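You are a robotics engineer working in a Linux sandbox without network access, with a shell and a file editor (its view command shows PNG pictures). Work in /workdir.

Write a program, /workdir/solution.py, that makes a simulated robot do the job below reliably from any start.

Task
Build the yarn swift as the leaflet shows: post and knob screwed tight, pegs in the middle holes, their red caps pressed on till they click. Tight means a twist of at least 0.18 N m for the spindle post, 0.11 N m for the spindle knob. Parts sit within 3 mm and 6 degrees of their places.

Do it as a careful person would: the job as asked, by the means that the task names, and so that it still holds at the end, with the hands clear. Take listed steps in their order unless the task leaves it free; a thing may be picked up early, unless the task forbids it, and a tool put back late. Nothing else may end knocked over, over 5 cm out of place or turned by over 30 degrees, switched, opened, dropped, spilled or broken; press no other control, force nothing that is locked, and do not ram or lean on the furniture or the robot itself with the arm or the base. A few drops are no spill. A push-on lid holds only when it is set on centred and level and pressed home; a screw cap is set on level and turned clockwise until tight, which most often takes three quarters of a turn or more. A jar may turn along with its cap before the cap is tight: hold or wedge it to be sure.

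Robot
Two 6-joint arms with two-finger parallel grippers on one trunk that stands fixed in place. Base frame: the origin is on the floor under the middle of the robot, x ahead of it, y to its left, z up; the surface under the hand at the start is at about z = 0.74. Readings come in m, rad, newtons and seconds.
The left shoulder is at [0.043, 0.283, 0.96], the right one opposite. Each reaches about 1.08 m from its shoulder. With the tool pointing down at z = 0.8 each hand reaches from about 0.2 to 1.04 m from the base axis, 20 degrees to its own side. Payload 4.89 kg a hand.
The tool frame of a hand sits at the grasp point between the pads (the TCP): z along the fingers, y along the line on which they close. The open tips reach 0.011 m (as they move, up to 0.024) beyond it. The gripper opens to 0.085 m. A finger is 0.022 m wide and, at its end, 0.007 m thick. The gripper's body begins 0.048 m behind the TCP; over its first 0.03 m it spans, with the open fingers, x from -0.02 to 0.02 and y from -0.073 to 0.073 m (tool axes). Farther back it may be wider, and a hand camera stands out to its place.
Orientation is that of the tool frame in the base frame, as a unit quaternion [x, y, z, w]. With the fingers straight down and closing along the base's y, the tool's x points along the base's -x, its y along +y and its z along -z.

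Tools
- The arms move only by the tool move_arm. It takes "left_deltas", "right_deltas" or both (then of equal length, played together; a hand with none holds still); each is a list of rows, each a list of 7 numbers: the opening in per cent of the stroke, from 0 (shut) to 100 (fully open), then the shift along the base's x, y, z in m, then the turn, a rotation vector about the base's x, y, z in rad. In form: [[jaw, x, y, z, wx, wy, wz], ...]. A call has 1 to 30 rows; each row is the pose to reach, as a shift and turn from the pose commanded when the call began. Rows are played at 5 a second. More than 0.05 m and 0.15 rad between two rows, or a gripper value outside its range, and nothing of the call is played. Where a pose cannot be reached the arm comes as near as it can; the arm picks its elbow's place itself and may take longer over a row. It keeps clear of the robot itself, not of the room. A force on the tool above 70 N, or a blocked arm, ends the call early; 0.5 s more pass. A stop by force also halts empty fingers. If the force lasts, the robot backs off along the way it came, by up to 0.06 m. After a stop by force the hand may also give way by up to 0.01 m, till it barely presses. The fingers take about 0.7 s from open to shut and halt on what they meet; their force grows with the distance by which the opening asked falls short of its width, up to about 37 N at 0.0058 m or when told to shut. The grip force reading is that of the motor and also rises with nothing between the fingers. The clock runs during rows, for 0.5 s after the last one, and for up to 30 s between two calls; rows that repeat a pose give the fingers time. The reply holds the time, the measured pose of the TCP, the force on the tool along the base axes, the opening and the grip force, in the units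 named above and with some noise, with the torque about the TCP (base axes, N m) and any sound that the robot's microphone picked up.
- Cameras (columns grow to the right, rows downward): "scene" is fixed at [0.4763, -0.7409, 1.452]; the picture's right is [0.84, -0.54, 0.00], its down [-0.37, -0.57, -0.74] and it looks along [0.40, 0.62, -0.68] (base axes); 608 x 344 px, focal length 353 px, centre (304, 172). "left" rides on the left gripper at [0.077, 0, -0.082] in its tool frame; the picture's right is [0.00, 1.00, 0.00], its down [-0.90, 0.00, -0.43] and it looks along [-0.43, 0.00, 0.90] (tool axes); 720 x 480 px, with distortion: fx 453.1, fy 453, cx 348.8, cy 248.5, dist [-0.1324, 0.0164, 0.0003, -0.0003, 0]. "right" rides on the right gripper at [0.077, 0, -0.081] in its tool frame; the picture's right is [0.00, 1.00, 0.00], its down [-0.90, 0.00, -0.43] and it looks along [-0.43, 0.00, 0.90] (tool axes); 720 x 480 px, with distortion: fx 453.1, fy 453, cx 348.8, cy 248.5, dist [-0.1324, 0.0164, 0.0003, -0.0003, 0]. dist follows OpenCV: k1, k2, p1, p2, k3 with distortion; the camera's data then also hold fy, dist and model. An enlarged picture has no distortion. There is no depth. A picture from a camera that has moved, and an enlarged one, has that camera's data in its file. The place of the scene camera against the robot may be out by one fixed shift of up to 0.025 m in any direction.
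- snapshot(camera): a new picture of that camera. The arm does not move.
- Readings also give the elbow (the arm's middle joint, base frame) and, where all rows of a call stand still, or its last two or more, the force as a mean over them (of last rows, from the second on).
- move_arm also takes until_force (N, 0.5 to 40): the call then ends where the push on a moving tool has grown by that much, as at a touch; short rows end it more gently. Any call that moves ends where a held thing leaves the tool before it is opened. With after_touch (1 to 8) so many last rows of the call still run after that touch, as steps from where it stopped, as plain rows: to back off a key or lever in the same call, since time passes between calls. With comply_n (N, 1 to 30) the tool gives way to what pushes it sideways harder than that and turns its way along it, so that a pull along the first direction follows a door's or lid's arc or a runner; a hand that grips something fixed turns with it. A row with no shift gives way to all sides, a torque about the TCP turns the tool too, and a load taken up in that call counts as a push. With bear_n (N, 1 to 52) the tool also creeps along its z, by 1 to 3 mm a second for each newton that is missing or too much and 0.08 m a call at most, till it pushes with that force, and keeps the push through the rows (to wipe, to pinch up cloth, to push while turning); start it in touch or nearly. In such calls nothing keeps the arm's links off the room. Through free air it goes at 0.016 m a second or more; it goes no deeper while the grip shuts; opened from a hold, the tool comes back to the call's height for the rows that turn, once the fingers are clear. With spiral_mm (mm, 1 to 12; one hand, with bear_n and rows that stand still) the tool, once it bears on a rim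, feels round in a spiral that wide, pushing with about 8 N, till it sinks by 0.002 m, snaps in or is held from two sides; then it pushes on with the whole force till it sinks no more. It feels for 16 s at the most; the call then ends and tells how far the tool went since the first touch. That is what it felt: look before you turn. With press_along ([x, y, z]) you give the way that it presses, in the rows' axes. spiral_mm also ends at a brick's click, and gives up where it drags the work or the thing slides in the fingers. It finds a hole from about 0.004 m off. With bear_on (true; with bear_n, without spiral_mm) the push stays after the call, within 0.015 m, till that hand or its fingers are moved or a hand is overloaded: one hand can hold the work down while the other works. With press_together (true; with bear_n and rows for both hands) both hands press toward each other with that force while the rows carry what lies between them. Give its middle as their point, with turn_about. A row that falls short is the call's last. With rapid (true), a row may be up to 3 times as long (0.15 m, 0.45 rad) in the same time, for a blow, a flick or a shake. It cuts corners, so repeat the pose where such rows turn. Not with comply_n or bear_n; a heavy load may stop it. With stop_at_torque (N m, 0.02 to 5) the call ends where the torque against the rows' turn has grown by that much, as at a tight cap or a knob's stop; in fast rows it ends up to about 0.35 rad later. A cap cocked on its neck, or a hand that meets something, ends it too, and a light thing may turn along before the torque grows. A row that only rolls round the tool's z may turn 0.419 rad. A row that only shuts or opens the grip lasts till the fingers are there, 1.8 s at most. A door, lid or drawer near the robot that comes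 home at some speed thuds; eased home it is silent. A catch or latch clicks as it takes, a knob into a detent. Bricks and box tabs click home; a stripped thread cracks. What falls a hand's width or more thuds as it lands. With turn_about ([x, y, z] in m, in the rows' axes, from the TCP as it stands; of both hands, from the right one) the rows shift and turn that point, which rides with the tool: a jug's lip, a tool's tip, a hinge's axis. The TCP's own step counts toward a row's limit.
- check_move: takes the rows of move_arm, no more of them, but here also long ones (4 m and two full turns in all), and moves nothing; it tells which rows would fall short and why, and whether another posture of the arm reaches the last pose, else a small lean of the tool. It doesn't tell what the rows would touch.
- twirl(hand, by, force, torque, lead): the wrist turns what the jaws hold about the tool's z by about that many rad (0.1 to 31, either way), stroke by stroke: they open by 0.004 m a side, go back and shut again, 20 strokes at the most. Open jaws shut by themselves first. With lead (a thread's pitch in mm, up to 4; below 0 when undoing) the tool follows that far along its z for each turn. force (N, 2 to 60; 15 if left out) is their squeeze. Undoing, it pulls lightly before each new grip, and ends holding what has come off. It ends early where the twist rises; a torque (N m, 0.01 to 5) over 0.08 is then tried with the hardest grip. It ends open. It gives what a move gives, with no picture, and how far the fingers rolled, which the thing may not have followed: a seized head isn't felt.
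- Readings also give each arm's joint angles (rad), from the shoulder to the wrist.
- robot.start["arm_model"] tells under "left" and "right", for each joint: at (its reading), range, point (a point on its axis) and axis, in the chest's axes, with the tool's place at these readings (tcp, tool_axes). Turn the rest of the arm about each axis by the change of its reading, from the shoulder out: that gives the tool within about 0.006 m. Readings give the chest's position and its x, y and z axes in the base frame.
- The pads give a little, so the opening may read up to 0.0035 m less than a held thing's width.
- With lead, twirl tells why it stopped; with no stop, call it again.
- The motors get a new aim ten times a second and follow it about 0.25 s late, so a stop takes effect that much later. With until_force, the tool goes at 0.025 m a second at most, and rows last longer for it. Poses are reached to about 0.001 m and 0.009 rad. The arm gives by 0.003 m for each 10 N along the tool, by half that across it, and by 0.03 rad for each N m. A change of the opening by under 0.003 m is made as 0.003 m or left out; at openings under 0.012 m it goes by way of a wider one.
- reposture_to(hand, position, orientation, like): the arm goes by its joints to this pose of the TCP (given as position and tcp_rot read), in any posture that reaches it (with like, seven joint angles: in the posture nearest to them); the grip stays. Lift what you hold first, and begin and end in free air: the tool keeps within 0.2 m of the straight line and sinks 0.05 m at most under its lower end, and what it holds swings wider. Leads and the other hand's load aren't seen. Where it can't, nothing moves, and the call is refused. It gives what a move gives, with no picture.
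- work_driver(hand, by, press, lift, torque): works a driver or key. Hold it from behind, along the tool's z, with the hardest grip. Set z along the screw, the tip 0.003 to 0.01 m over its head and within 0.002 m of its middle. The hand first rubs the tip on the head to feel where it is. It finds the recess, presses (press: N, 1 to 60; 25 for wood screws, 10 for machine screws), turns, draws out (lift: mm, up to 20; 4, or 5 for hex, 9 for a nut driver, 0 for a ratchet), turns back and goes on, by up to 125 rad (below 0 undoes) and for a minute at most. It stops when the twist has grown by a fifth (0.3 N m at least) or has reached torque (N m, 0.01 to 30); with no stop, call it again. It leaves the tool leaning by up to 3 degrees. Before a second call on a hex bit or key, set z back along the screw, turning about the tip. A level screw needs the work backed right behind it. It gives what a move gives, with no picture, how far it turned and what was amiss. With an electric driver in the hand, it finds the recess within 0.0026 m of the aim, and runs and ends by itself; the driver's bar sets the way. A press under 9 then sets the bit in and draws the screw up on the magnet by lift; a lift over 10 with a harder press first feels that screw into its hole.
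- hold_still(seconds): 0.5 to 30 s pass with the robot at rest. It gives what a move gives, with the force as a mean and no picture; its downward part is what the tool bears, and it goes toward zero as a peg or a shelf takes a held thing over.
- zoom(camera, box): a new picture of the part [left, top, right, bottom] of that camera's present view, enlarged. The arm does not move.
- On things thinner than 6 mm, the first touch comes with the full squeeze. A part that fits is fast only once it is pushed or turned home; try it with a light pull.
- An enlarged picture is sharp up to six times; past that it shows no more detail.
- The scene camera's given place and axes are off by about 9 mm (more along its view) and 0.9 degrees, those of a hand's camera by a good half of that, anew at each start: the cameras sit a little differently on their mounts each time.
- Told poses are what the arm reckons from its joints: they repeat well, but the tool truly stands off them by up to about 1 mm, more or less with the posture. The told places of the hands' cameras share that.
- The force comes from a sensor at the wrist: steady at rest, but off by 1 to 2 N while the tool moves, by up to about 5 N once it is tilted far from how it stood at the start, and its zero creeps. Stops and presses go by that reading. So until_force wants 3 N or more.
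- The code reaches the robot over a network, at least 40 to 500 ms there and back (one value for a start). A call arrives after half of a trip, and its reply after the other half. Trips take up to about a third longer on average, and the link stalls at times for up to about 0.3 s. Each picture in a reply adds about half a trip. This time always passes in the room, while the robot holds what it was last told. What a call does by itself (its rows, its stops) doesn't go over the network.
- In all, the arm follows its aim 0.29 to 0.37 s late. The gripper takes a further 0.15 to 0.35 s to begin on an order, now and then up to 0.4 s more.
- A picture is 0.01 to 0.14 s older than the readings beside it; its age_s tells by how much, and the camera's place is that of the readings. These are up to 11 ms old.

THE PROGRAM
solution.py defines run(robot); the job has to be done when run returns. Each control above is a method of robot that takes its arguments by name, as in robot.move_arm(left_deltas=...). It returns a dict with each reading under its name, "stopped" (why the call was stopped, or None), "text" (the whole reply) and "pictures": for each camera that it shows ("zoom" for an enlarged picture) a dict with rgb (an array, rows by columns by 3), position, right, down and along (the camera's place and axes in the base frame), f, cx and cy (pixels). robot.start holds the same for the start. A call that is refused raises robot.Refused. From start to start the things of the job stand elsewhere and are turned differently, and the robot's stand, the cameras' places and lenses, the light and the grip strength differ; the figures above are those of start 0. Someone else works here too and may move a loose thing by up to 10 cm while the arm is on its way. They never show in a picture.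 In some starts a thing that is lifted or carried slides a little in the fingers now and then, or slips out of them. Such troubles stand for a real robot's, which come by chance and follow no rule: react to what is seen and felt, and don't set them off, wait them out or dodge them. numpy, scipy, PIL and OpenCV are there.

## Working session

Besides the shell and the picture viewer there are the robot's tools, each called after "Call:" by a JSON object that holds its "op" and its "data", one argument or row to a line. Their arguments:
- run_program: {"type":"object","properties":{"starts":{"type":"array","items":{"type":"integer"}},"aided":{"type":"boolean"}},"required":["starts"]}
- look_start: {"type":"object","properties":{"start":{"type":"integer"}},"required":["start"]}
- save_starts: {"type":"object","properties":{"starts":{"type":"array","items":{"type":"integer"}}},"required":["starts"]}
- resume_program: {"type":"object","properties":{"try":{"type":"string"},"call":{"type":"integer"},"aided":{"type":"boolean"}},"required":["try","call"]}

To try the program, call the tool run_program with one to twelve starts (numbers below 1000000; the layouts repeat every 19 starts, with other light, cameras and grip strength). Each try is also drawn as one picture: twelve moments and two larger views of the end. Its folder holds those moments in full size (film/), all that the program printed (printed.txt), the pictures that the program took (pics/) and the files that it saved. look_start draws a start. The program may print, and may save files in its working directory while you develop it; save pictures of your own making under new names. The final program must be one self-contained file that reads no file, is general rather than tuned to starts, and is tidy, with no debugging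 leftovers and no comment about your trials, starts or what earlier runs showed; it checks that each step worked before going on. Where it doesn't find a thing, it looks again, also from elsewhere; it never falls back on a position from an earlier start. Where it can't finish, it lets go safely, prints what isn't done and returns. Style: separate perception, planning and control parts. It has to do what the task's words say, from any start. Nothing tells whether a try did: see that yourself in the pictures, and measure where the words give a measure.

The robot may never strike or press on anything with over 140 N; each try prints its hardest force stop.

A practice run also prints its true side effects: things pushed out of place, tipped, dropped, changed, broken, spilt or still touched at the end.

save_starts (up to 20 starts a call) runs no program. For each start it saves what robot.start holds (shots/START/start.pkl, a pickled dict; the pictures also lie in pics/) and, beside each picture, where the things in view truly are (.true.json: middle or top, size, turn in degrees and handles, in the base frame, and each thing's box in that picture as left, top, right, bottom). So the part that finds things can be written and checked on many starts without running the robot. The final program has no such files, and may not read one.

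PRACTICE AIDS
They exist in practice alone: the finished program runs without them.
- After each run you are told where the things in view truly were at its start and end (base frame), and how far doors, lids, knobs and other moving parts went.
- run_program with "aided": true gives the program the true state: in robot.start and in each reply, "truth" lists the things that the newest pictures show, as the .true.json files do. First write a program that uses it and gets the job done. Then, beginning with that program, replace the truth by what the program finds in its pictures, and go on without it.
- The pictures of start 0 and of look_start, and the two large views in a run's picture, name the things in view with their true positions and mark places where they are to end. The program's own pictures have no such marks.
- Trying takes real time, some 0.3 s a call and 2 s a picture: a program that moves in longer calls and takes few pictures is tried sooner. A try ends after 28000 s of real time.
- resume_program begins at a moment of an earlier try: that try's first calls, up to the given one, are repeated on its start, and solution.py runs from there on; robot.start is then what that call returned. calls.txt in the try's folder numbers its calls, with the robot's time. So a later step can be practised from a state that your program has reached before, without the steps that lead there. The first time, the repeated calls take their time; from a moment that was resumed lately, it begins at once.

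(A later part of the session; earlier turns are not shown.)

```bash
cd /workdir && cat src/b_perception.py | head -420
```

```text
# ======================================================================================
# Perception
# ======================================================================================

OFF_TABLE, TABLE, RED, BRASS, DARK_WOOD, LIGHT_WOOD, WHITE, GREY, OTHER = range(9)


class View:
    """One picture with its camera; mount corrects the camera's told place and axes."""

    def __init__(self, picture, mount=np.zeros(6), fingers=()):
        self.rgb = picture["rgb"]
        self.fingers = list(fingers)
        self.focal = np.array([picture["f"], picture.get("fy", picture["f"])])
        self.centre = np.array([picture["cx"], picture["cy"]])
        self.size = np.array(self.rgb.shape[1::-1])
        self.lens = np.zeros(5) if picture.get("dist") is None else np.array(picture["dist"])
        left, _, right = np.linalg.svd(np.column_stack([picture[k] for k in ("right", "down", "along")]))
        self.told = pose(picture["position"], left @ right)
        self.mount_on(mount)
        self._tensors, self._materials = {}, None

    def mount_on(self, mount):
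        self.frame = self.told @ pose(mount[:3], Rotation.from_rotvec(mount[3:6]).as_matrix())
        self.eye = self.frame[:3, 3]

    def project(self, points):
        local = to_local(self.frame, points)
        depth = np.maximum(local[..., 2], 0.01)
        x, y = np.clip(local[..., 0] / depth, -1.4, 1.4), np.clip(local[..., 1] / depth, -1.4, 1.4)
        k1, k2, p1, p2, k3 = self.lens
        r2 = x * x + y * y
        gain = 1 + r2 * (k1 + r2 * (k2 + r2 * k3))
        bent = np.stack([x * gain + 2 * p1 * x * y + p2 * (r2 + 2 * x * x),
                         y * gain + 2 * p2 * x * y + p1 * (r2 + 2 * y * y)], -1)
        return bent * self.focal + self.centre

    def pixels_per_metre(self, points):
        return self.focal[0] / np.maximum(to_local(self.frame, points)[..., 2], 0.01)

    def sees(self, points, solids=(), margin=-0.4 * MM, finger_margin=2 * MM):
        pixels = self.project(points)
        seen = ((pixels > 4) & (pixels < self.size - 5)).all(-1) & (to_local(self.frame, points)[..., 2] > 0.03)
        for solid, grown in [(s, finger_margin) for s in self.fingers] + [(s, margin) for s in solids]:
            seen[seen] = ~solid.hides(self.eye, points[seen], grown)
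        return seen

    def colours(self, blur):
        """Redness, blueness and brightness, as logarithms: light and shade only shift them."""
        logs = np.log(cv2.GaussianBlur(self.rgb.astype(np.float32), (0, 0), blur) + 8)
        return np.dstack([logs[..., 0] - logs[..., 1], logs[..., 2] - logs[..., 1], logs[..., 1]])

    def edge_strength(self, pixels, normals, blur=1.0):
        """How fast the colour changes along the normals, scaled to the height of a step."""
        blur = max(1.0, round(float(blur) * 2) / 2)
        if blur not in self._tensors:
            colours = self.colours(blur) * np.float32([2.0, 1.3, 0.6])
            dx, dy = (cv2.Sobel(colours, cv2.CV_32F, i, 1 - i) * (blur + 1) / 4 for i in (1, 0))
            self._tensors[blur] = np.dstack([(dx * dx).sum(2), (dx * dy).sum(2), (dy * dy).sum(2)])
        pixels = pixels.astype(np.float32)
        tensor = cv2.remap(self._tensors[blur], pixels[..., 0], pixels[..., 1], cv2.INTER_LINEAR)
        nx, ny = normals[:, :1], normals[:, 1:]
        across = tensor[..., 0] * nx * nx + 2 * tensor[..., 1] * nx * ny + tensor[..., 2] * ny * ny
        along = tensor[..., 0] + tensor[..., 2] - across
        return np.sqrt(np.maximum(across - along, 0))

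    def materials(self):
        """Label each pixel by its colour against the table's; only the table top is labelled."""
        if self._materials is None:
            colours = self.colours(0.8)
            green = (colours[..., 0] + colours[..., 1] < -0.22) & (colours[..., 1] < -0.05) & (colours[..., 0] < 0)
            labels = np.full(green.shape, OFF_TABLE, np.uint8)
            if green.mean() > 0.03:
                labels[:] = OTHER
                red, blue, light = np.moveaxis(colours - np.median(colours[green], 0), -1, 0)
                labels[(red > 0.11) & (light > -0.15)] = LIGHT_WOOD
                labels[(red > 0.1) & (red < 0.28) & (blue > 0.05) & (light <= -0.15)] = GREY
                labels[(red > 0.05) & (red < 0.26) & (blue > 0.13) & (light > 0.05)] = WHITE
                labels[(red > 0.33) & (red + blue > 0.2) & (light < 0.08)] = DARK_WOOD
                labels[(red > 0.25) & (blue < -0.45)] = BRASS
                labels[red > 0.68] = RED
                labels[(np.abs(red) < 0.1) & (np.abs(blue) < 0.12)] = TABLE
                labels[~convex_cover(labels == TABLE, 3000)] = OFF_TABLE
            self._materials = labels
        return self._materials


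def convex_cover(mask, least_area):
    """The convex hull of all large patches of a mask."""
    opened = cv2.morphologyEx(mask.astype(np.uint8), cv2.MORPH_OPEN, np.ones((5, 5), np.uint8))
    contours, _ = cv2.findContours(opened, cv2.RETR_EXTERNAL, cv2.CHAIN_APPROX_SIMPLE)
    large = [contour for contour in contours if cv2.contourArea(contour) > least_area]
    cover = np.zeros(mask.shape, np.uint8)
    if large:
        cv2.fillConvexPoly(cover, cv2.convexHull(np.concatenate(large)), 1)
    return cover > 0


# --------------------------------------------------------------------------------------
# Fitting a shape's edges to pictures
# --------------------------------------------------------------------------------------

def circle_samples(x, z, radius, spacing):
    angles = np.linspace(0, 2 * np.pi, int(np.clip(2 * np.pi * radius / spacing, 20, 64)), endpoint=False)
    outward = np.column_stack([np.cos(angles), np.sin(angles), np.zeros_like(angles)])
    return outward * radius + (x, 0, z), np.cross(UP, outward), outward


def line_samples(start, end, spacing):
    length = np.linalg.norm(end - start)
    count = int(np.ceil(length / spacing))
    shares = (np.arange(count) + 0.5) / count
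    return start + shares[:, None] * (end - start), np.tile((end - start) / length, (count, 1))


def profile_samples(profile, eye, spacing):
    """The contour of a turned surface as it is seen from the eye."""
    closed = np.vstack([[0, profile[0, 1]], profile, [0, profile[-1, 1]]])
    steps = np.diff(closed, axis=0)
    normals = np.column_stack([steps[:, 1], -steps[:, 0]])
    samples = []
    for i, (radius, z) in enumerate(profile):
        points, tangents, outward = circle_samples(0, z, radius, spacing)
        facing = [((eye - points) * (outward * n[0] + UP * n[1])).sum(1) > 0 for n in normals[i:i + 2]]
        samples.append((points[facing[0] != facing[1]], tangents[facing[0] != facing[1]]))
    for (r0, z0), (r1, z1), (out, up) in zip(profile, profile[1:], normals[1:]):
        cosine = (out * r0 + up * (z0 - eye[2])) / (out * np.hypot(*eye[:2]) + 1e-12)
        if abs(cosine) < 1 and z1 - z0 > 1.5 * MM:
            for side in (-1, 1):
                outward = heading(np.arctan2(eye[1], eye[0]) + side * np.arccos(cosine))
                samples.append(line_samples(outward * r0 + UP * z0, outward * r1 + UP * z1, spacing))
    return samples


def visible_edges(view, members, frame, obstacles):
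    """Points on the visible edges of shapes that sit at fixed offsets from a frame.

    Gives the points in that frame, their pixels and the edges' normals in the picture.
    """
    own, points, tangents, owners = [], [], [], []
    for shape, offset in members:
        eye = to_local(frame @ offset, view.eye)
        spacing = max(1.2 * MM, 2.5 * np.linalg.norm(eye) / view.focal[0])
        samples = [(-1, line_samples(start, end, 3 * spacing)) for start, end in shape.lines]
        samples += [(-1, circle_samples(*rim, spacing)) for rim in shape.rims]
        for i, profile in enumerate(shape.profiles):
            samples += [(len(own) + i, sample) for sample in profile_samples(profile, eye, spacing)]
        for owner, sample in samples:
            points.append(to_world(offset, sample[0]))
            tangents.append(sample[1] @ offset[:3, :3].T)
            owners.append(np.full(len(sample[0]), owner))
        own += [solid.placed(frame @ offset) for solid in shape.solids]
    points, tangents, owners = np.concatenate(points), np.concatenate(tangents), np.concatenate(owners)
    seen = view.sees(to_world(frame, points), obstacles)
    for i, solid in enumerate(own):
        seen &= (owners == i) | ~solid.hides(view.eye, to_world(frame, points), -0.3 * MM)
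    points, tangents = points[seen], tangents[seen]
    pixels = view.project(to_world(frame, points))
    along = view.project(to_world(frame, points + tangents * MM)) - pixels
    normals = along[:, ::-1] * (1, -1) / (np.linalg.norm(along, axis=1, keepdims=True) + 1e-9)
    return points, pixels, normals


EDGE_FLOOR = 0.07


def match_edges(view, pixels, normals, reach):
    """The offset in pixels of the best edge along each normal, and whether there is one."""
    steps = np.linspace(-1, 1, int(np.clip(4 * reach.max(), 9, 61)))
    offsets = reach[:, None] * steps
    strength = view.edge_strength(pixels[:, None] + normals[:, None] * offsets[..., None], normals,
                                  np.median(reach) / 8)
    peaks = (strength[:, 1:-1] >= strength[:, :-2]) & (strength[:, 1:-1] >= strength[:, 2:])
    merit = peaks * np.minimum(strength[:, 1:-1], 0.6) * np.exp(-0.7 * steps[1:-1] ** 2)
    rows, best = np.arange(len(pixels)), merit.argmax(1) + 1
    before, at, after = (strength[rows, best + k] for k in (-1, 0, 1))
    fraction = 0.5 * (before - after) / np.minimum(before - 2 * at + after, -1e-9)
    found = (merit.max(1) > 0) & (at > EDGE_FLOOR)
    return reach * (steps[best] + np.clip(fraction, -1, 1) * (steps[1] - steps[0])), found


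@dataclass
class Fit:
    frame: np.ndarray
    support: float      # share of the visible edges that the pictures confirm
    count: int

    def beats(self, other, margin):
        """Tell whether this fit is better than another, and not just because less of it is in view."""
        return (self.support > other.support + margin
                and self.count * (self.support - 0.3) > other.count * (other.support - 0.3))


def search_shift(views, members, frame, obstacles, directions, reach, grid=25):
    """Shift a frame within a plane to where the pictures show its edges best; also give the score."""
    steps = np.linspace(-reach, reach, grid)
    shifts = np.array(list(itertools.product(steps, steps))) @ directions
    total, count = np.zeros(len(shifts)), 1
    for view in views:
        points, _, normals = visible_edges(view, members, frame, obstacles)
        if len(points):
            thin = slice(None, None, len(points) // 250 + 1)
            world = to_world(frame, points[thin])
            blur = np.median(view.pixels_per_metre(world)) * (steps[1] - steps[0]) * 0.6
            strength = view.edge_strength(view.project(world[:, None] + shifts), normals[thin], blur)
            total, count = total + np.minimum(strength, 0.35).sum(0), count + len(world)
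    return shifted(frame, shifts[total.argmax()]), total.max() / count


def fit_shape(views, members, frame, spread, obstacles=(), axes=np.eye(3), search=0.0, reach=3 * MM):
    """Fit the pose of shapes to the edges in pictures.

    spread tells how unsure the pose is: three shifts and three turns, along the given axes.
    """
    spread, prior = np.array(spread, float), frame
    free = spread > 0
    if search:
        plane = axes.T[np.argsort(-spread[:3], kind="stable")[:2]]
        frame, _ = search_shift(views, members, frame, obstacles, plane, search)
    basis = np.kron(np.eye(2), axes)[:, free]
    support, count = 0.0, 0
    for reach in (reach, reach * 0.7, reach * 0.5, 1.0 * MM, 0.7 * MM, 0.7 * MM):
        rows, errors, sizes, count = [], [], [], 0
        for view in views:
            points, pixels, normals = visible_edges(view, members, frame, obstacles)
            if len(points) < 3:
                continue
            world = to_world(frame, points)
            scale = view.pixels_per_metre(world)
            offsets, found = match_edges(view, pixels, normals, np.maximum(reach * scale, 2.0))
            slope = np.column_stack([((view.project(world + step) - pixels) * normals).sum(1) / 1e-4
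                                     for step in np.eye(3) * 1e-4])
            rows.append(np.hstack([slope, np.cross(world - frame[:3, 3], slope)])[found] @ basis)
            errors.append(offsets[found])
            sizes.append(np.maximum(0.25 * reach * scale, 0.5)[found])
            count += len(points)
        if sum(map(len, errors)) < 8:
            return Fit(frame, 0.0, count)
        rows, errors, sizes = np.concatenate(rows), np.concatenate(errors), np.concatenate(sizes)
        moved = change_between(prior, frame) @ basis
        stiffness = np.diag(spread[free] ** -2.0)
        step = np.zeros(free.sum())
        for _ in range(5):
            weights = min(1, 20 / len(errors)) / (sizes ** 2 + (errors - rows @ step) ** 2)
            weighted = rows.T * weights
            step = np.linalg.solve(weighted @ rows + stiffness, weighted @ errors - stiffness @ moved)
        frame = changed(frame, basis @ step)
        support = float((np.abs(errors - rows @ step) < 2.2 * sizes).sum() / count)
    return Fit(frame, support, count)


def fit_likeliest(views, members, guesses, directions, reach, spread, obstacles=(), axes=np.eye(3)):
    """Shift each guess to where it fits the pictures best, refine the likeliest and give the best fit."""
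    scored = [search_shift(views, members, guess, obstacles, directions, reach) for guess in guesses]
    likeliest = sorted(scored, key=lambda pair: -pair[1])[:4]
    return max((fit_shape(views, members, frame, spread, obstacles, axes, reach=reach / 3) for frame, _ in likeliest),
               key=lambda fit: fit.support)


def alone(kind):
    return [(SHAPES[kind], np.eye(4))]


ON_TABLE = (5 * MM, 5 * MM, 0, 0, 0, 0.1)
PROPPED = (5 * MM, 5 * MM, 5 * MM, 0.05, 0.05, 0.1)
LEVEL = np.eye(3)[:2]


# --------------------------------------------------------------------------------------
# Searching the table
# --------------------------------------------------------------------------------------

class TopView:
    """The materials on a level plane over the table, pooled from several views."""
    CELL = 2.5 * MM

    def __init__(self, views, obstacles=(), z=TABLE_Z + 0.016, xs=(0.45, 1.35), ys=(-0.85, 0.9)):
        grid = np.meshgrid(np.arange(*xs, self.CELL), np.arange(*ys, self.CELL), [z], indexing="ij")
        self.points = np.stack(grid, -1)[:, :, 0]
        votes = np.zeros(self.points.shape[:2] + (OTHER + 1,), np.float32)
        for view in views:
            seen = view.sees(self.points, obstacles, 3 * MM, 6 * MM)
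            pixels = np.rint(view.project(self.points[seen])).astype(int)
            rays = self.points[seen] - view.eye
            steepness = (rays[:, 2] / np.linalg.norm(rays, axis=1)) ** 4
            votes[(*np.nonzero(seen), view.materials()[pixels[:, 1], pixels[:, 0]])] += steepness
        self.seen = votes.sum(2) > 0
        self.shares = votes / np.maximum(votes.sum(2, keepdims=True), 1e-6)

    def erase(self, solids, margin, materials=range(OTHER + 1)):
        """Take known things out of the further search."""
        for solid in solids:
            level = self.points.copy()
            level[..., 2] = np.minimum(level[..., 2], solid.frame[2, 3])
            self.shares[solid.distance(level) < margin] *= ~np.isin(range(OTHER + 1), materials)

    def best_place(self, materials, length, width, ring=8 * MM):
        """Where a patch of this size fills best and its surround least: score, x, y and yaw.

        Without a width the patch is a disc as wide as length.
        """
        filled = self.shares[..., list(materials)].sum(2)
        count = int(np.hypot(length, width or 0) / 2 / self.CELL + ring / self.CELL) + 2
        x, y = np.mgrid[-count:count + 1, -count:count + 1] * self.CELL
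        best = (-1.0, 0.0, 0.0, 0.0)
        for yaw in np.arange(0, np.pi, width / length / 2) if width else [0.0]:
            along, across = x * np.cos(yaw) + y * np.sin(yaw), y * np.cos(yaw) - x * np.sin(yaw)
            out = np.maximum(abs(along) - length / 2, abs(across) - width / 2) if width else np.hypot(x, y) - length / 2
            inside, around = out < 0, (out > 3 * MM) & (out < 3 * MM + ring)
            kernel = inside / inside.sum() - around / around.sum()
            score = cv2.filter2D(filled, -1, kernel.astype(np.float32), borderType=cv2.BORDER_CONSTANT)
            cell = np.unravel_index(score.argmax(), score.shape)
            best = max(best, (float(score[cell]), *self.points[cell][:2], yaw))
        return best


def find_table_edge(views):
    """The x of the table's front edge."""
    top = TopView(views, z=TABLE_Z, ys=(-0.4, 0.4))
    return float(top.points[np.argmax(top.shares[..., TABLE].mean(1) > 0.4), 0, 0])


def find_leaflet(views):
    """The leaflet as a slab that leans back from its lower edge, or None."""
    top = TopView(views, z=TABLE_Z, xs=(0.8, 1.3), ys=(-0.65, 0.65))
    covered = (top.seen & (top.shares[..., TABLE] < 0.5)).astype(np.uint8)
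    broad = cv2.morphologyEx(covered, cv2.MORPH_OPEN, cv2.getStructuringElement(cv2.MORPH_ELLIPSE, (31, 31)))
    paper = convex_cover(covered & cv2.dilate(broad, np.ones((9, 9), np.uint8)), 2000)
    if not paper.any():
        return None
    contour = cv2.findContours(paper.astype(np.uint8), cv2.RETR_EXTERNAL, cv2.CHAIN_APPROX_NONE)[0][0]
    corners = cv2.approxPolyDP(contour, 4, True)[:, 0]
    corners = top.points[corners[:, 1], corners[:, 0]]
    sides = [(a, b) for a, b in zip(corners, np.roll(corners, 1, 0)) if abs(a[1] - b[1]) > max(abs(a[0] - b[0]), 0.15)]
    if not sides:
        return None
    a, b = min(sides, key=lambda side: side[0][0] + side[1][0])
    half = np.linalg.norm(b - a) / 2 + 0.015
    yaw = wrap(np.arctan2(b[1] - a[1], b[0] - a[0]) - np.pi / 2, np.pi)
    return box((0, -half, -0.15), (0.2, half, 0.32)).placed(pose((a + b) / 2, turn(UP, yaw) @ turn((0, 1, 0), 0.4)))


def find_washers(views):
    """Rough poses of the two washers on their holder."""
    top = TopView(views)
    frames = []
    for _ in range(2):
        score, x, y, _ = top.best_place([BRASS], 0.028, None)
        if score > 0.2:
            frames.append(upright(x, y, TABLE_Z + HOLDER_SEAT))
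            top.erase([cylinder(0.03, 0, 0.01).placed(frames[-1])], 0)
    return frames


def notch_evidence(views, kind, frame, obstacles):
    """How strongly edges run across the top of a bar where an open notch would have them."""
    _, width, height, notch = BARS[kind]
    marks = Shape([], [(np.array([x, -width / 3, height]), np.array([x, width / 3, height]))
                       for x in (-notch / 2, notch / 2)])
    strengths = [0.0]
    for view in views:
        points, pixels, normals = visible_edges(view, [(marks, np.eye(4))], frame, obstacles)
        if len(points) >= 4:
            across = pixels[:, None] + normals[:, None] * np.arange(-2, 2.1, 0.5)[:, None]
            strengths.append(view.edge_strength(across, normals).max(1).mean())
    return max(strengths)


def resting_poses(kind, x, y, yaw):
    """The ways in which a part can rest on the table, the usual one first; yaw is where a long one points."""
    if kind in BARS:
        rolls = (0, np.pi / 2, -np.pi / 2, np.pi) + (2.62, -2.62) * (kind == "lower base")
        return [resting(kind, x, y, yaw, roll=roll) for roll in rolls]
    if kind == "peg":
        yaws = [yaw + off + turned for off in (0, -0.08, 0.08) for turned in (0, np.pi)]
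        return [resting(kind, x, y, angle, np.pi / 2) for angle in yaws] + [resting(kind, x, y)]
    poses = [upright(x, y)]
    if kind in ("knob", "cap"):
        poses.append(resting(kind, x, y, pitch=np.pi))
    pitches = {"washer": (), "cap": (np.pi / 4, np.pi / 2, 1.94, 2.48)}.get(kind, (np.pi / 2,))
    return poses + [resting(kind, x, y, angle, pitch) for pitch in pitches for angle in np.arange(36) * np.pi / 18]


def ledges(x, y, reach, obstacles):
    """The heights over the table of the low things within reach of a place."""
    tops = [(solid, solid.frame[2, 3] + solid.extent()[2]) for solid in obstacles]
    return {round(top - TABLE_Z, 3) for solid, top in tops
            if top < TABLE_Z + 0.025 and solid.distance(np.array([x, y, top])) < reach}


# How far from upright a small part may lean against something, and how far from its middle it may touch that.
LEANING = {"peg": (np.pi / 2 + np.array([0.16, 0.23, 0.32, 0.45, -0.16, -0.23, -0.32, -0.45]), 0.06),
           "post": ((0.7, 0.95, 1.33, 1.44, 2.1), 0.07), "knob": ((0.3, 0.6, 1.2, 1.9, 2.6), 0.025),
           "spacer": ((0.25, 0.7, 1.0, 1.3), 0.025), "washer": ((0.25, 0.9, 1.2), 0.02), "cap": ((), 0.0)}


def propped_poses(kind, x, y, yaw, obstacles):
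    """The ways in which a part can lean or lie on other things at a place."""
    flat = resting_poses(kind, x, y, yaw)[:4 if kind in BARS else 2 if kind == "peg" else None if kind == "post" else 1]
    if kind in BARS:
        leaning = [resting(kind, x, y, yaw, side * pitch, roll * np.pi / 2)
                   for side in (-1, 1) for pitch in (0.07, 0.14, 0.22, 0.32) for roll in range(4)]
        leaning += [resting(kind, x, y, yaw, roll=roll) for roll in (0.3, 0.6, -0.3, -0.6)]
    else:
        pitches, reach = LEANING[kind]
        count = {"peg": 2, "post": 36}.get(kind, 18) if kind == "peg" or ledges(x, y, reach, obstacles) else 0
        leaning = [resting(kind, x, y, yaw + i * 2 * np.pi / count, pitch) for i in range(count) for pitch in pitches]
    heights = ledges(x, y, BARS[kind][0] / 2 if kind in BARS else 0.03 if kind == "peg" else 6 * MM, obstacles)
    return leaning + [shifted(frame, UP * height) for frame in flat for height in heights]


def fit_resting(views, kind, x, y, yaw, obstacles):
    """Fit a part near a place to pictures from several sides, trying less usual poses while it fits poorly.

    A cap is too round to tell its attitude from afar.
    """
    poses = resting_poses(kind, x, y, yaw)
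    fit = fit_likeliest(views, alone(kind), poses[:1], LEVEL, 0.012, ON_TABLE, obstacles)
```

```bash
cd /workdir && sed -n '420,770p' src/b_perception.py
```

```text
    fit = fit_likeliest(views, alone(kind), poses[:1], LEVEL, 0.012, ON_TABLE, obstacles)
    for guesses, spread, enough, gain in ((poses[1:], ON_TABLE, 0.5 if kind == "cap" else 0.75, 0.03),
                                          (propped_poses(kind, x, y, yaw, obstacles), PROPPED, 0.6, 0.13)):
        if guesses and fit.support < enough:
            reach = 0.018 if kind in BARS else 0.012
            other = fit_likeliest(views, alone(kind), guesses, LEVEL, reach, spread, obstacles)
            note("  other pose", kind, fit.support, fit.count, other.support, other.count, other.frame[:3, 3], other.frame[2, :3])
            fit = other if other.beats(fit, gain) else fit
    note(" found?", kind, fit.frame[:3, 3], fit.frame[2, :3], fit.support, fit.count)
    return fit


def find_bars(top, views, kinds, obstacles):
    """Find those of a pair of bars that are named in kinds: a dict of their poses."""
    if not kinds:
        return {}
    frames = []
    for _ in kinds:
        score, x, y, yaw = top.best_place(MATERIALS[kinds[0]], *BARS[kinds[0]][:2])
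        if score > 0.3:
            fit = fit_shape(views, alone(kinds[0]), upright(x, y, yaw=yaw), ON_TABLE, obstacles, reach=8 * MM)
            frames.append(fit.frame)
            top.erase(Part(kinds[0], fit.frame).solids(), 7 * MM)
    frames.sort(key=lambda frame: -notch_evidence(views, kinds[0], frame, obstacles))
    if len(frames) < len(kinds):
        return {}
    return {kind: fit_resting(views, kind, *frame[:2, 3], yaw_of(frame), obstacles).frame
            for kind, frame in zip(kinds, frames)}


def find_rack(views, obstacles):
    """The pose of the peg rack, or None."""
    top = TopView(views, obstacles)
    score, x, y, yaw = top.best_place([GREY], *RACK_SIZE[:2])
    if score < 0.15:
        return None
    members = alone("rack") + [(SHAPES["peg"], seat) for seat in rack_seats(np.eye(4))]
    spread = (0.02, 0.01, 0, 0, 0, 0.1)
    return fit_shape(views, members, upright(x, y, yaw=yaw), spread, obstacles, search=0.025, reach=5 * MM).frame


PALE = [LIGHT_WOOD, WHITE, GREY, OTHER]
MATERIALS = {"lower base": [DARK_WOOD], "upper base": [DARK_WOOD], "lower arm": PALE[:2], "upper arm": PALE[:2],
             "cap": [RED], "washer": [BRASS], "knob": [DARK_WOOD], "spacer": [WHITE], "peg": PALE, "post": PALE,
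             "rack": [GREY], "holder": [GREY]}
# The length and width of the patch by which a small part shows from above; no width stands for a disc.
PATCHES = {"cap": (0.024, None), "washer": (0.028, None), "knob": (0.031, None), "spacer": (0.036, None),
           "peg": (0.085, 0.016), "post": (0.036, None)}
# The patches to look for at each height: of what lies on the table, of what lies on a bar, of a standing peg.
SEARCH_PLANES = {0.016: PATCHES, 0.03: PATCHES, 0.06: {"peg": (0.018, None)}}


def find_small(top, views, kind, patch, obstacles):
    """The pose of one more small part of this kind, or None."""
    for _ in range(3):
        score, x, y, yaw = top.best_place(MATERIALS[kind], *patch)
        if score < 0.2:
            break
        note(" small", kind, score)
        fit = fit_resting(views, kind, x, y, yaw, obstacles)
        shown = (fit.support > 0.5 and fit.count > 200) if kind == "peg" else (fit.support > 0.4 and fit.count > 30)
        if shown and clearance(placed_spheres(kind, fit.frame), obstacles) > -6 * MM:
            top.erase(Part(kind, fit.frame).solids(), 7 * MM)
            return fit.frame
        top.erase([cylinder(0.015, 0, 0.01).placed(upright(x, y))], 6 * MM)
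    return None


# --------------------------------------------------------------------------------------
# Keeping the scene up to date
# --------------------------------------------------------------------------------------

def find_fixtures(scene, views, washers):
    """Enter the table, the leaflet, the washers on their holder and the pegs in their rack."""
    scene.table_edge, scene.leaflet = find_table_edge(views), find_leaflet(views)
    scene.holder_seats = washers
    for part, frame in zip(scene.all_of("washer"), washers):
        part.settle(frame)
    scene.one("holder").settle(upright(*(washers[0] + washers[1])[:2, 3] / 2), "fixed")
    rack = scene.one("rack")
    rack.settle(find_rack(views, scene.solids()), "fixed")
    for part, frame in zip(scene.all_of("peg"), [] if rack.frame is None else rack_seats(rack.frame)):
        part.settle(frame)


def shows(scene, views, kind, frame, without):
    """Fit a part near a pose; give the pose found, or None where the pictures speak against it."""
    fit = fit_shape(views, alone(kind), frame, ON_TABLE, scene.solids(without))
    note("  check", kind, (fit.frame - frame)[:3, 3] * 1000, fit.support, fit.count)
    if fit.count < 20:
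        return frame
    return fit.frame if fit.support > 0.4 else None


def surely_shows(scene, views, kind, frame):
    """Tell whether both the edges and the colour in the pictures put a part at a pose."""
    solids = scene.solids()
    fit = fit_shape(views, alone(kind), frame, ON_TABLE, solids)
    body = max(SHAPES[kind].solids, key=lambda solid: solid.half.prod())
    points = to_world(frame @ body.frame, [body.half * (0.6 * heading(angle) + 0.4 * UP) for angle in range(6)])
    labels = [view.materials()[y, x] for view in views
              for x, y in np.rint(view.project(points[view.sees(points, solids)])).astype(int)]
    note("  there?", kind, fit.support, fit.count, np.isin(labels, MATERIALS[kind]).sum(), len(labels))
    return fit.support > 0.45 and np.isin(labels, MATERIALS[kind]).sum() > 0.5 * len(labels)


def unknown_things(scene, views, height):
    """The top view at a height over the table, without the colours of what is known there."""
    top = TopView(views, scene.solids(), TABLE_Z + height)
    top.erase([scene.leaflet] if scene.leaflet else [], 0.035)
    for part in scene.parts:
        if part.state not in ("lost", "held"):
            top.erase(part.solids(), 5 * MM, MATERIALS[part.kind] + [GREY, OTHER])
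    return top


def find_on_table(scene, views):
    known = scene.solids()
    for height, patches in SEARCH_PLANES.items():
        if not scene.in_state("lost"):
            return
        top = unknown_things(scene, views, height)
        for kinds in (list(BARS)[:2], list(BARS)[2:]):
            lost = [kind for kind in kinds if scene.one(kind).state == "lost" and patches is PATCHES]
            for kind, frame in find_bars(top, views, lost, known).items():
                scene.one(kind).settle(frame)
        for kind, patch in patches.items():
            for part in scene.all_of(kind):
                if part.state == "lost":
                    part.settle(find_small(top, views, kind, patch, known))


def find_lost(scene, views):
    """Look for lost parts in their rack or on their holder, all over the table, and in their seats."""
    for part in scene.in_state("lost"):
        for frame in scene.stores(part.kind):
            if part.state == "lost" and surely_shows(scene, views, part.kind, frame):
                part.settle(frame)
    find_on_table(scene, views)
    for part in scene.in_state("lost") if scene.built(False) else ():
        for seat in scene.open_seats():
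            if (part.state == "lost" and seat.kind == part.kind and seat.part is None
                    and surely_shows(scene, views, part.kind, scene.place_of(seat))):
                scene.fill(seat, part)


def members_of(seats):
    return [(SHAPES[seat.kind], seat.place) for seat in seats]


def fit_cross(views, seats, frame, spread, obstacles):
    """Fit the swift's foot or its arms near a pose; where that fits poorly, try all other turns too."""
    fit = fit_shape(views, members_of(seats), frame, spread, obstacles, reach=4 * MM)
    if fit.support > 0.7 or fit.count < 100:
        return fit
    period = np.pi if len(seats) == 1 else np.pi / 2
    guesses = [frame @ upright(0, 0, 0, yaw) for yaw in np.arange(-period / 2, period / 2, 0.04)]
    scores = [search_shift(views, members_of(seats[:2]), guess, obstacles, LEVEL, 4 * MM, 5)[1] for guess in guesses]
    turned = fit_shape(views, members_of(seats), guesses[np.argmax(scores)], spread, obstacles, reach=6 * MM)
    return turned if turned.support > fit.support + 0.03 else fit


def refit_swift(scene, views, load=()):
    """Follow turns and small shifts of the swift's foot and arms; tell whether the pictures agree with it."""
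    agrees = True
    for turns in (False, True):
        seats = scene.built(turns)
        if not seats:
            scene.move_swift(scene.base, scene.base)
            continue
        frame = scene.rotor if turns else scene.base
        others = scene.solids([seat.part for seat in seats]) + list(load)
        fit = fit_cross(views, seats, frame, (MM, MM, 0, 0, 0, 0.1) if turns else ON_TABLE, others)
        note("swift", turns, (fit.frame - frame)[:3, 3] * 1000, wrap(yaw_of(fit.frame) - yaw_of(frame)), fit.support, fit.count)
        if fit.support < 0.4 or fit.count < 100:
            agrees &= fit.count < 100
        elif turns:
            scene.move_swift(scene.base, fit.frame)
        else:
            scene.move_swift(fit.frame, shifted(scene.rotor, (fit.frame - frame)[:3, 3]))
    return agrees


def find_swift(scene, views):
    """Find the swift again after it was shoved."""
    seats = scene.built(False)
    if len(seats) == 1:
        scene.vacate(seats[0])
        return
    others = scene.solids(scene.in_state("built"))
    _, x, y, yaw = TopView(views, others).best_place([DARK_WOOD], BASE_LENGTH, BASE_WIDTH)
    guesses = [scene.base, upright(x, y, yaw=yaw_of(scene.base) + wrap(yaw - yaw_of(scene.base), np.pi / 2))]
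    base = fit_likeliest(views, members_of(seats[:2]), guesses, LEVEL, 0.015, ON_TABLE, others).frame
    scene.move_swift(base, base @ inverse(scene.base) @ scene.rotor)
    refit_swift(scene, views)


def update_scene(scene, views):
    """Bring the scene up to date from wide pictures of the whole table."""
    if scene.built(False) and not refit_swift(scene, views):
        find_swift(scene, views)
    on_axis = [seat for seat in scene.seats if seat.part is not None and seat.kind not in ("peg", "cap")]
    on_arms = [seat for seat in scene.seats if seat.part is not None and seat.kind in ("peg", "cap")]
    for seat in on_arms or on_axis[-1:]:
        if shows(scene, views, seat.kind, seat.part.frame, [seat.part]) is None:
            scene.vacate(seat)
    for part in scene.in_state("loose"):
        frame = shows(scene, views, part.kind, part.frame, [part])
        if frame is None or flat_distance(frame, part.frame) > 2 * MM:
            part.settle(frame)
    find_lost(scene, views)


def locate_part(scene, views, part):
    """The pose of a part from close by, or None where it is not there; a loose one may prove to be toppled."""
    others = scene.solids([part])
    fit = fit_shape(views, alone(part.kind), part.frame, ON_TABLE, others, search=6 * MM, reach=2 * MM)
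    note("inspect", part.kind, (fit.frame - part.frame)[:3, 3] * 1000, fit.support, fit.count)
    if part.state == "loose" and fit.support < (0.9 if part.kind == "cap" else 0.75 if part.kind in BARS else 0.6):
        axis = long_axis(part.kind, part.frame)
        x, y, _ = to_world(part.frame, body_middle(part.kind))
        guesses = resting_poses(part.kind, x, y, np.arctan2(axis[1], axis[0]))
        guesses += [shifted(fit.frame, axis * step) for step in np.arange(-7, 8) * 0.015 if part.kind in BARS]
        other = fit_likeliest(views, alone(part.kind), guesses, LEVEL, 8 * MM, ON_TABLE, others)
        note("  or", other.frame[2, :3], other.support, other.count)
        fit = other if other.support > 0.6 and other.beats(fit, 0.08) else fit
    return fit.frame if fit.support > 0.45 else None


def locate_load(views, part, tool, pads, obstacles=()):
    """The pose of a held part, which may have slid down or swung between the pads; None where it is not seen.

    One picture tells little of a small part's distance, so that is left alone while the part sits firm;
    of the tilt of a cap or of the knob it tells nothing.
    """
    axes, long = tool[:3, :3], part.kind in BARS or part.kind in ("peg", "post")
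    spread = (2 * MM, MM, 0, 0, 0.005 * long, 0.01)
    firm = fit_shape(views, alone(part.kind), part.frame, spread, obstacles, axes, reach=2 * MM)
    note("in hand", part.kind, change_between(part.frame, firm.frame) @ np.kron(np.eye(2), axes) * 1000, firm.support, firm.count)
    aside = abs(to_local(tool, firm.frame[:3, 3])[0] - to_local(tool, part.frame[:3, 3])[0])
    if firm.support > (0.9 if long else 0.7) and aside < 1.3 * MM:
        return firm.frame
    swinging = part.kind not in ("cap", "knob")
    swings = np.arange(-0.6, 0.61, 0.05) if part.kind in BARS else np.arange(-0.2, 0.21, 0.1) * swinging
    guesses = [pose(pads, turn(axes[:, 1], swing)) @ shifted(part.frame, -pads - 5 * MM * UP) for swing in swings]
    directions = np.array([UP, axes[:, 0] * (0.3 if long else 0.05)])
    spread = ((2 if long else 0.4) * MM, MM, 5 * MM, 0, 0.1 * swinging, 0.01)
    slid = fit_likeliest(views, alone(part.kind), guesses, directions, 0.01, spread, obstacles, axes)
    note("   slid?", change_between(part.frame, slid.frame) @ np.kron(np.eye(2), axes) * 1000, slid.support, slid.count)
    risen = to_world(slid.frame, to_local(part.frame, pads))[2] - pads[2] > 1.5 * MM
    best = slid if slid.support > firm.support + (0.25 if risen else 0.08 if long else -0.03) else firm
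    note("   SLID" if best is slid else "   firm")
    return best.frame if best.support > 0.5 else None


def mouth_of(scene, seat):
    """The point at which a part first meets the swift."""
    return scene.place_of(seat)[:3, 3] + UP * (0 if seat.kind == "peg" else seat.entry - 5 * MM)


def arm_of(scene, seat):
    """The swift's arm that has the hole for a peg's seat."""
    return scene.one("lower arm" if abs(seat.place[1, 3]) < 0.01 else "upper arm")


def steady_arm(scene, view, seat, goal, load):
    """The pose of the arm that has a peg's hole, or None where that hole has moved away from under a goal."""
    arm, offset = arm_of(scene, seat), (goal - scene.place_of(seat))[:3, 3]
    spread = (0.7 * MM, 0.7 * MM, 0.3 * MM, 0.003, 0.01, 0.02)
    fit = fit_shape([view], alone(arm.kind), shifted(arm.frame, offset), spread, scene.solids([arm]) + load,
                    arm.frame[:3, :3], reach=1.5 * MM)
    hole = fit.frame @ inverse(arm.frame) @ scene.place_of(seat)
    note("  hole", (hole - goal)[:3, 3] * 1000, fit.support, fit.count)
    return fit.frame if fit.support > 0.7 and flat_distance(hole, goal) < 1.5 * MM else None


def dip_of_hole(scene, view, seat, frame, load):
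    """How far a peg's hole has sunk since its arm had a pose; the arm can only rock about the hub."""
    arm = arm_of(scene, seat)
    hole = to_local(arm.frame, scene.place_of(seat)[:3, 3])
    guesses = [frame @ pose(rotation=turn((0, 1, 0), np.sign(hole[0]) * pitch)) for pitch in (0, 0.015, 0.03)]
    fit = max((fit_shape([view], alone(arm.kind), guess, (0.1 * MM, 0.1 * MM, 0.1 * MM, 0.002, 0.02, 0.01),
                         scene.solids([arm]) + load, frame[:3, :3], reach=1.5 * MM) for guess in guesses),
              key=lambda fit: fit.support)
    note("  hole", (to_world(fit.frame, hole) - to_world(frame, hole)) * 1000, fit.support, fit.count)
    return to_world(frame, hole)[2] - to_world(fit.frame, hole)[2]


def locate_seat(scene, view, seat, load):
    """The pose that a part has to take, from a close picture of what it goes onto; None where that has gone."""
    place, spread = scene.place_of(seat), (2 * MM, 2 * MM, 0, 0, 0, 0)
    if seat.kind in ("upper base", "post"):
        target = scene.one("lower base")
    elif seat.kind == "peg":
        target = arm_of(scene, seat)
        spread = (2 * MM, 2 * MM, MM, 0, 0, 0.01)
    elif seat.kind == "cap":
        target = min(scene.all_of("peg"), key=lambda peg: flat_distance(peg.frame, place))
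        spread = (3 * MM, 3 * MM, MM, 0.02, 0.02, 0)
    else:
        target = scene.one("post")
    members = [(STUD if seat.kind == "post" else SHAPES[target.kind], inverse(place) @ target.frame)]
    fit = fit_shape([view], members, place, spread, scene.solids([target]) + load, search=3 * MM, reach=1.5 * MM)
    note("seat", seat.kind, (fit.frame - place)[:3, 3] * 1000, fit.support, fit.count)
    if fit.count < 15 and seat.kind not in ("peg", "cap"):
        return place
    return pose(fit.frame[:3, 3], place[:3, :3]) if fit.support > 0.4 else None


# --------------------------------------------------------------------------------------
# Calibrating a hand's camera
# --------------------------------------------------------------------------------------

def calibrate(views, washers, mount):
    """Find how a camera truly sits on its hand, from several views of the two washers.

    Gives the mount, the washers' poses and the share of their edges that agree with both.
    """
    values = np.concatenate([mount, *[frame[:3, 3] for frame in washers]])
    expected = np.concatenate([np.zeros(6), values[6:]])
    spread = np.array([6 * MM] * 3 + [0.01] * 3 + [0.02, 0.02, 0.001] * 2)
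    support = 0.0
    for search, tolerance in ((28 * MM, 0.5 * MM), (8 * MM, 0.3 * MM), (3 * MM, 0.2 * MM), (MM, 0.1 * MM)):
        matches, count = [], 1
        pair = [(SHAPES["washer"], pose(position)) for position in values[6:].reshape(2, 3)]
        for view, i in itertools.product(views, (0, 1)):
            view.mount_on(values)
            frame = search_shift([view], pair, np.eye(4), (), LEVEL, search)[0] @ pair[i][1]
            fit = fit_shape([view], alone("washer"), frame, (0.02, 0.02, 0.01, 0, 0, 0), search=search / 5)
            points, pixels, normals = visible_edges(view, alone("washer"), fit.frame, ())
            count += len(points)
            if fit.support > 0.4 and len(points) > 30:
                scale = view.pixels_per_metre(to_world(fit.frame, points))
                offsets, found = match_edges(view, pixels, normals, np.maximum(0.7 * MM * scale, 2.0))
                edges = pixels + normals * offsets[:, None]
                matches.append((view, i, points[found], edges[found], normals[found], scale[found]))

        def errors(values):
            rows = []
            for view, i, points, edges, normals, scale in matches:
                view.mount_on(values)
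                pixels = view.project(points + values[6 + 3 * i:9 + 3 * i])
                rows.append(((edges - pixels) * normals).sum(1) / scale / tolerance)
            return np.concatenate(rows + [(values - expected) / spread])

        values = least_squares(errors, values, loss="soft_l1", x_scale=spread).x
        support = float((np.abs(errors(values)[:-12]) * tolerance < 0.5 * MM).sum() / count)
    return values[:6], [pose(values[6:9]), pose(values[9:12])], support
```

```bash
cd /workdir && cat src/d_control.py
```

```text
# ======================================================================================
# Control
# ======================================================================================

ROLL_RANGE = 2.8
THREAD_PITCH = 1 * MM
SQUEEZE = 8 * MM


class Link:
    """The way to the robot; it keeps what the microphone picks up."""

    def __init__(self, robot):
        self.robot, self.sounds = robot, ""

    def call(self, control, **arguments):
        try:
            reply = getattr(self.robot, control)(**arguments)
        except self.robot.Refused as refusal:
            raise Trouble(f"a call was refused: {refusal}") from refusal
        self.sounds += reply.get("heard") or ""
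        return reply

    def check_quiet(self):
        if "thud" in self.sounds:
            raise Trouble("something fell")


class Hand:
    """One arm with its gripper and camera."""

    def __init__(self, link, side):
        self.link, self.side, self.arm = link, side, Arm(side)
        self.mount = np.zeros(6)
        self.load, self.grasp = None, None
        self.in_free_air = True
        self.read(link.robot.start)
        self.opening = min(self.width, JAW_STROKE)
        self.forget_aim()
        self.first_picture, self.first_tool = link.robot.start["pictures"][side], self.tool

    # Readings

    def read(self, reply):
        self.tool = pose(reply[self.side + "_position"], Rotation.from_quat(reply[self.side + "_tcp_rot"]).as_matrix())
        self.force = np.array(reply[self.side + "_contact_force"])
        self.torque = np.array(reply[self.side + "_wrist_torque"])
        self.width = reply[self.side + "_width"]
        if self.load is not None:
            self.load.frame = self.tool @ inverse(self.grasp.tool)

    def forget_aim(self):
        """Rows count from the commanded pose; where a call has moved that, take the measured one."""
        self.aim, self.aim_readings = self.tool.copy(), 1

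    def check_aim(self, allowed):
        error = change_between(self.aim, self.tool)
        if np.linalg.norm(error[:3]) > allowed or np.linalg.norm(error[3:]) > 10 * allowed:
            self.forget_aim()

    def refine_aim(self):
        """After a move through free air the measured pose tells a little more of the commanded one."""
        self.check_aim(3 * MM)
        self.aim_readings = min(self.aim_readings + 1, 10)
        self.aim = changed(self.aim, change_between(self.aim, self.tool) / self.aim_readings)

    @property
    def posture(self):
        posture = self.arm.posture(self.tool, 0.6)
        if posture is None:
            raise Trouble(f"the {self.side} arm is in an unknown posture")
        return posture

    @property
    def pads(self):
        """The point between the pads, near their tips."""
        return to_world(self.tool, (0, 0, finger_reach(self.width) - 0.01))

    def carried(self):
        """Spheres for the gripper and its load, in the tool frame."""
        spheres = [hand_spheres(round(self.width, 3))]
        if self.load is not None:
            spheres.append(placed_spheres(self.load.kind, inverse(self.grasp.tool)))
        return np.vstack(spheres)

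    # Pictures

    def view_of(self, picture):
        return View(picture, self.mount, [solid.placed(self.tool) for solid in finger_solids(self.width)])

    def snapshot(self):
        return self.view_of(self.link.call("snapshot", camera=self.side)["pictures"][self.side])

    def close_up(self, point, radius):
        """An enlarged picture of a ball about a point."""
        lens = View(self.first_picture, self.mount)
        local = to_world(self.first_tool, to_local(self.tool, point))
        half = np.clip(radius * lens.pixels_per_metre(local), lens.size[1] / 12, lens.size[1] / 2 - 1)
        half = half * lens.size / lens.size[1]
        middle = np.clip(lens.project(local), half, lens.size - half)
        corners = np.rint(np.concatenate([middle - half, middle + half])).astype(int).tolist()
        return self.view_of(self.link.call("zoom", camera=self.side, box=corners)["pictures"]["zoom"])

    def views_of(self, part):
        """Close pictures of a part; a long one is taken end by end."""
        solids = SHAPES[part.kind].solids
        heights = [solid.frame[2, 3] + side * solid.half[2] for solid in solids for side in (-1, 1)]
        low, high = min(heights), max(heights)
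        if high - low > 0.06:
            return [self.close_up(to_world(part.frame, (0, 0, z)), 0.028) for z in (low + 0.015, high - 0.01)]
        views = [self.close_up(to_world(part.frame, (0, 0, (low + high) / 2)), 0.033)]
        return views + [self.snapshot()] if part.kind in BARS else views

    # Moves

    def play(self, tools, **options):
        """Move through tool poses in one call; tell why it stopped early, if it did."""
        return self.arrive(self.link.call("move_arm", **self.rows(tools), **options), tools, "bear_n" in options)

    def rows(self, tools):
        jaw = float(np.clip(100 * self.opening / JAW_STROKE, 0, 100))
        return {self.side + "_deltas": [[jaw, *change_between(self.aim, tool).tolist()] for tool in tools]}

    def arrive(self, reply, tools, crept=False):
        """Take in how a move through tool poses has ended."""
        self.read(reply)
        if reply["stopped"] and "on the row's line" in reply["stopped"]:
            line, gone = change_between(self.aim, tools[-1]), (self.tool - self.aim)[:3, 3]
            self.aim = changed(self.aim, line * (gone @ line[:3]) / (line[:3] @ line[:3] + 1e-12))
            self.check_aim(5 * MM)
        elif reply["stopped"] or crept:
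            self.forget_aim()
        else:
            self.aim = tools[-1].copy()
        if self.load is not None and self.width < self.grasp.width - 5 * MM:
            part, self.load = self.load, None
            part.state = "lost"
            raise Trouble(f"the {part.kind} left the {self.side} hand")
        return reply["stopped"]

    def follow(self, stops):
        """Go through postures in free air, starting and ending gently."""
        self.in_free_air = True
        self.check_aim(5 * MM)
        step, angle = (0.02, 0.08) if self.load is not None else (0.036, 0.125)
        way = stops[:1] + [posture for a, b in zip(stops, stops[1:]) for posture in self.arm.sweep(a, b, step, angle)]
        way = [(way[0] + way[1]) / 2, *way[1:-1], (way[-2] + way[-1]) / 2, way[-1], way[-1]]
        for first in range(0, len(way), 20):
            if stopped := self.play([self.arm.tool(posture) for posture in way[first:first + 20]]):
                raise Trouble(f"the {self.side} arm was stopped: {stopped}")
        self.refine_aim()

    def slide(self, goal, step=0.012, **options):
        """Go to a pose in a straight line; tell why the move stopped early, if it did."""
        self.in_free_air = False
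        step = max(step, np.linalg.norm(goal[:3, 3] - self.aim[:3, 3]) / 28)
        return self.play(line_between(self.aim, goal, step)[1:] + [goal], **options)

    def rise(self, height=HOVER, step=0.012):
        """Go up by a height, or by as much of it as the arm reaches."""
        tools = [hover_over(self.arm, self.aim, height * share) for share in (1, 0.75, 0.5, 0.25)]
        self.slide(next((tool for tool in tools if self.arm.posture(tool, 0.1) is not None), self.aim), step)

    def back_off(self):
        """Leave the work straight upward."""
        if not self.in_free_air:
            self.rise(step=3 * MM)
            self.in_free_air = True

    def withdraw(self, opening):
        """Open the fingers and draw them back along themselves."""
        self.set_jaws(opening)
        self.slide(drawn_back(self.aim), 6 * MM)
        self.in_free_air = True

    def line_up(self, goal, height, along):
        """Hold the load over a pose, most truly along one direction; give the pose to aim at for that.

        The arm only goes to the points of a grid; slight tilts of the load put it on different ones.
        """
        tried, offset = [], np.zeros(2)
        for tilts in itertools.product((0, 0.007, -0.007), repeat=2):
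            aim = changed(goal, np.array([*offset, 0, *tilts, 0]))
            self.slide(shifted(aim @ self.grasp.tool, UP * height))
            stray = (self.load.frame - goal)[:3, 3]
            tried.append((np.hypot(stray @ along, 0.3 * stray @ np.cross(UP, along)), aim))
            note("  line up", stray @ along * 1000, stray @ np.cross(UP, along) * 1000)
            if tried[-1][0] < 0.2 * MM:
                break
            offset = offset - stray[:2] / (len(tried) + 1)
        return min(tried, key=lambda trial: trial[0])[1]

    def lower(self, goal, start, end):
        """Bring the load down from one height over a pose to another, or till it touches; tell the height reached."""
        self.slide(shifted(goal @ self.grasp.tool, UP * start))
        self.slide(shifted(goal @ self.grasp.tool, UP * end), 2 * MM, until_force=4)
        note(" lowered", (self.load.frame - goal)[:3, 3] * 1000, self.force, self.torque)
        return self.load.frame[2, 3] - goal[2, 3]

    def feel_for_hole(self, goal):
        """Circle with a light push till the load sinks; tell its height over a pose."""
        self.play([self.aim] * 5, bear_n=8, spiral_mm=3, press_along=[0.0, 0.0, -1.0])
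        note(" SPIRAL", (self.load.frame - goal)[:3, 3] * 1000, self.force, self.torque)
        return self.load.frame[2, 3] - goal[2, 3]

    # The grip

    def set_jaws(self, opening):
        self.opening = opening
        self.play([self.aim] * 2)

    def grip(self, width):
        """Shut the fingers hard; tell whether they found this width."""
        self.set_jaws(width - SQUEEZE)
        return -2.8 * MM < self.width - width < 2 * MM

    def take_on(self, part, grasp):
        """Count a gripped part as the load; the pads have drawn it to their middle and set it square."""
        pads = to_local(self.tool, self.pads)
        change = inverse(self.tool) @ grasp.at(part.frame)
        rotation = turn((0, 1, 0), np.arctan2(change[0, 2], change[2, 2]))
        between_pads = pose(to_world(change, pads) * (1, 0, 1) - rotation @ pads, rotation)
        self.load, self.grasp = part, grasp
        part.origin, part.state = part.frame, "held"
        self.hold_at(self.tool @ between_pads @ inverse(grasp.tool))

    def hold_at(self, frame):
        self.load.frame, self.grasp = frame, replace(self.grasp, tool=inverse(frame) @ self.tool)

    def let_go(self, frame):
        """Leave the load at a pose and open the fingers."""
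        part, self.load = self.load, None
        part.settle(frame)
        self.set_jaws(self.grasp.width + RELEASE_PLAY)

    # Screwing

    def roll_to(self, roll, step, **options):
        """Turn about the tool's own axis; tell why the turn stopped early, if it did."""
        angle = roll - self.posture[5]
        angles = np.linspace(0, angle, min(int(abs(angle) / step) + 2, 30))[1:]
        return self.play([self.aim @ upright(0, 0, 0, a) for a in (*angles, angle)], **options)

    def regrip(self, point, roll):
        """Open, turn the wrist to a roll and shut again with the tool at a point; tell the idle wrist's twist."""
        self.set_jaws(self.grasp.width + 0.01)
        self.slide(shifted(self.aim, UP * 8 * MM))
        self.forget_aim()
        self.roll_to(roll, 0.4)
        self.refine_aim()
        self.slide(pose(point, self.aim[:3, :3]))
        idle = self.torque[2]
        if not self.grip(self.grasp.width):
            raise Trouble("what is being screwed has left the fingers")
        return idle

    def tighten(self, twist, idle):
        """Push down and turn on in small steps until a twist is felt twice; tell the second greatest one."""
        felt = [0.0, 0.0]
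        self.slide(shifted(self.aim, -UP * 6 * MM), 2 * MM)
        while len(felt) < 22 and sorted(felt)[-2] < twist and max(felt) < 1.4 * twist:
            self.play([self.aim @ upright(0, 0, 0, 0.04)] * 3)
            felt.append(self.torque[2] - idle)
            note(" tighten", self.posture[5], felt[-1], self.force, self.tool[2, 3] * 1000)
        self.slide(shifted(self.aim, UP * 5 * MM), 2 * MM)
        return max(sorted(felt)[-2], max(felt) / 1.4)

    def screw(self, run, twist):
        """Screw down what the fingers hold, by about a run, until it resists with more than a twist.

        The push during each stroke pins the work to the table.
        """
        start, travel = self.tool[:3, 3], 0.0
        while travel < run + 3 * MM:
            roll = self.posture[5]
            resists = self.roll_to(ROLL_RANGE, 0.2, bear_n=8, stop_at_torque=0.08)
            travel += (self.posture[5] - roll) / (2 * np.pi) * THREAD_PITCH
            note(" stroke", bool(resists), travel * 1000, (self.tool[:3, 3] - start) * 1000, self.force, self.torque)
            if resists:
                if self.tighten(1.4 * twist, self.regrip(start - UP * travel, -1.0)) > 1.2 * twist:
                    return
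                travel += 0.13 * THREAD_PITCH
            self.regrip(start - UP * travel, -ROLL_RANGE)
        raise Trouble("the thread does not come tight")


def slide_together(hands, goals, step):
    """Take hands to their goals in straight lines, in step with each other."""
    changes = [change_between(hand.aim, goal) for hand, goal in zip(hands, goals)]
    count = min(int(max(np.linalg.norm(change[:3]) for change in changes) / step) + 1, 28)
    shares = [*np.arange(1, count + 1) / count, 1.0]
    ways = [[changed(hand.aim, change * share) for share in shares] for hand, change in zip(hands, changes)]
    rows = {name: deltas for hand, way in zip(hands, ways) for name, deltas in hand.rows(way).items()}
    reply = hands[0].link.call("move_arm", **rows)
    for hand, way in zip(hands, ways):
        hand.in_free_air = False
        hand.arrive(reply, way)


def press_till_snaps(hands, tops, count, most):
    """Push down from the poses of first touch until so many snaps are heard or a force is reached, then ease off.

    Tells how many snaps were heard.
    """
    def go_to(height, step):
        slide_together(hands, [shifted(top, UP * height) for top in tops], step)

    go_to(4 * MM, 4 * MM)
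    link, idle = hands[0].link, [hand.force[2] for hand in hands]
    earlier = link.sounds.count("snap")
    for height in np.arange(1, -30, -1.5) * MM:
        go_to(height, 2 * MM)
        force = max(hand.force[2] - zero for hand, zero in zip(hands, idle))
        sunk = max(top[2, 3] - hand.tool[2, 3] for hand, top in zip(hands, tops))
        note(" press", height * 1000, np.array([[hand.force[2] - zero, (hand.tool - top)[2, 3] * 1000] for hand, zero, top in zip(hands, idle, tops)]).ravel())
        if link.sounds.count("snap") >= earlier + count or force > most or sunk > 0.018:
            break
    go_to(8 * MM, 1.5 * MM)
    return link.sounds.count("snap") - earlier
```

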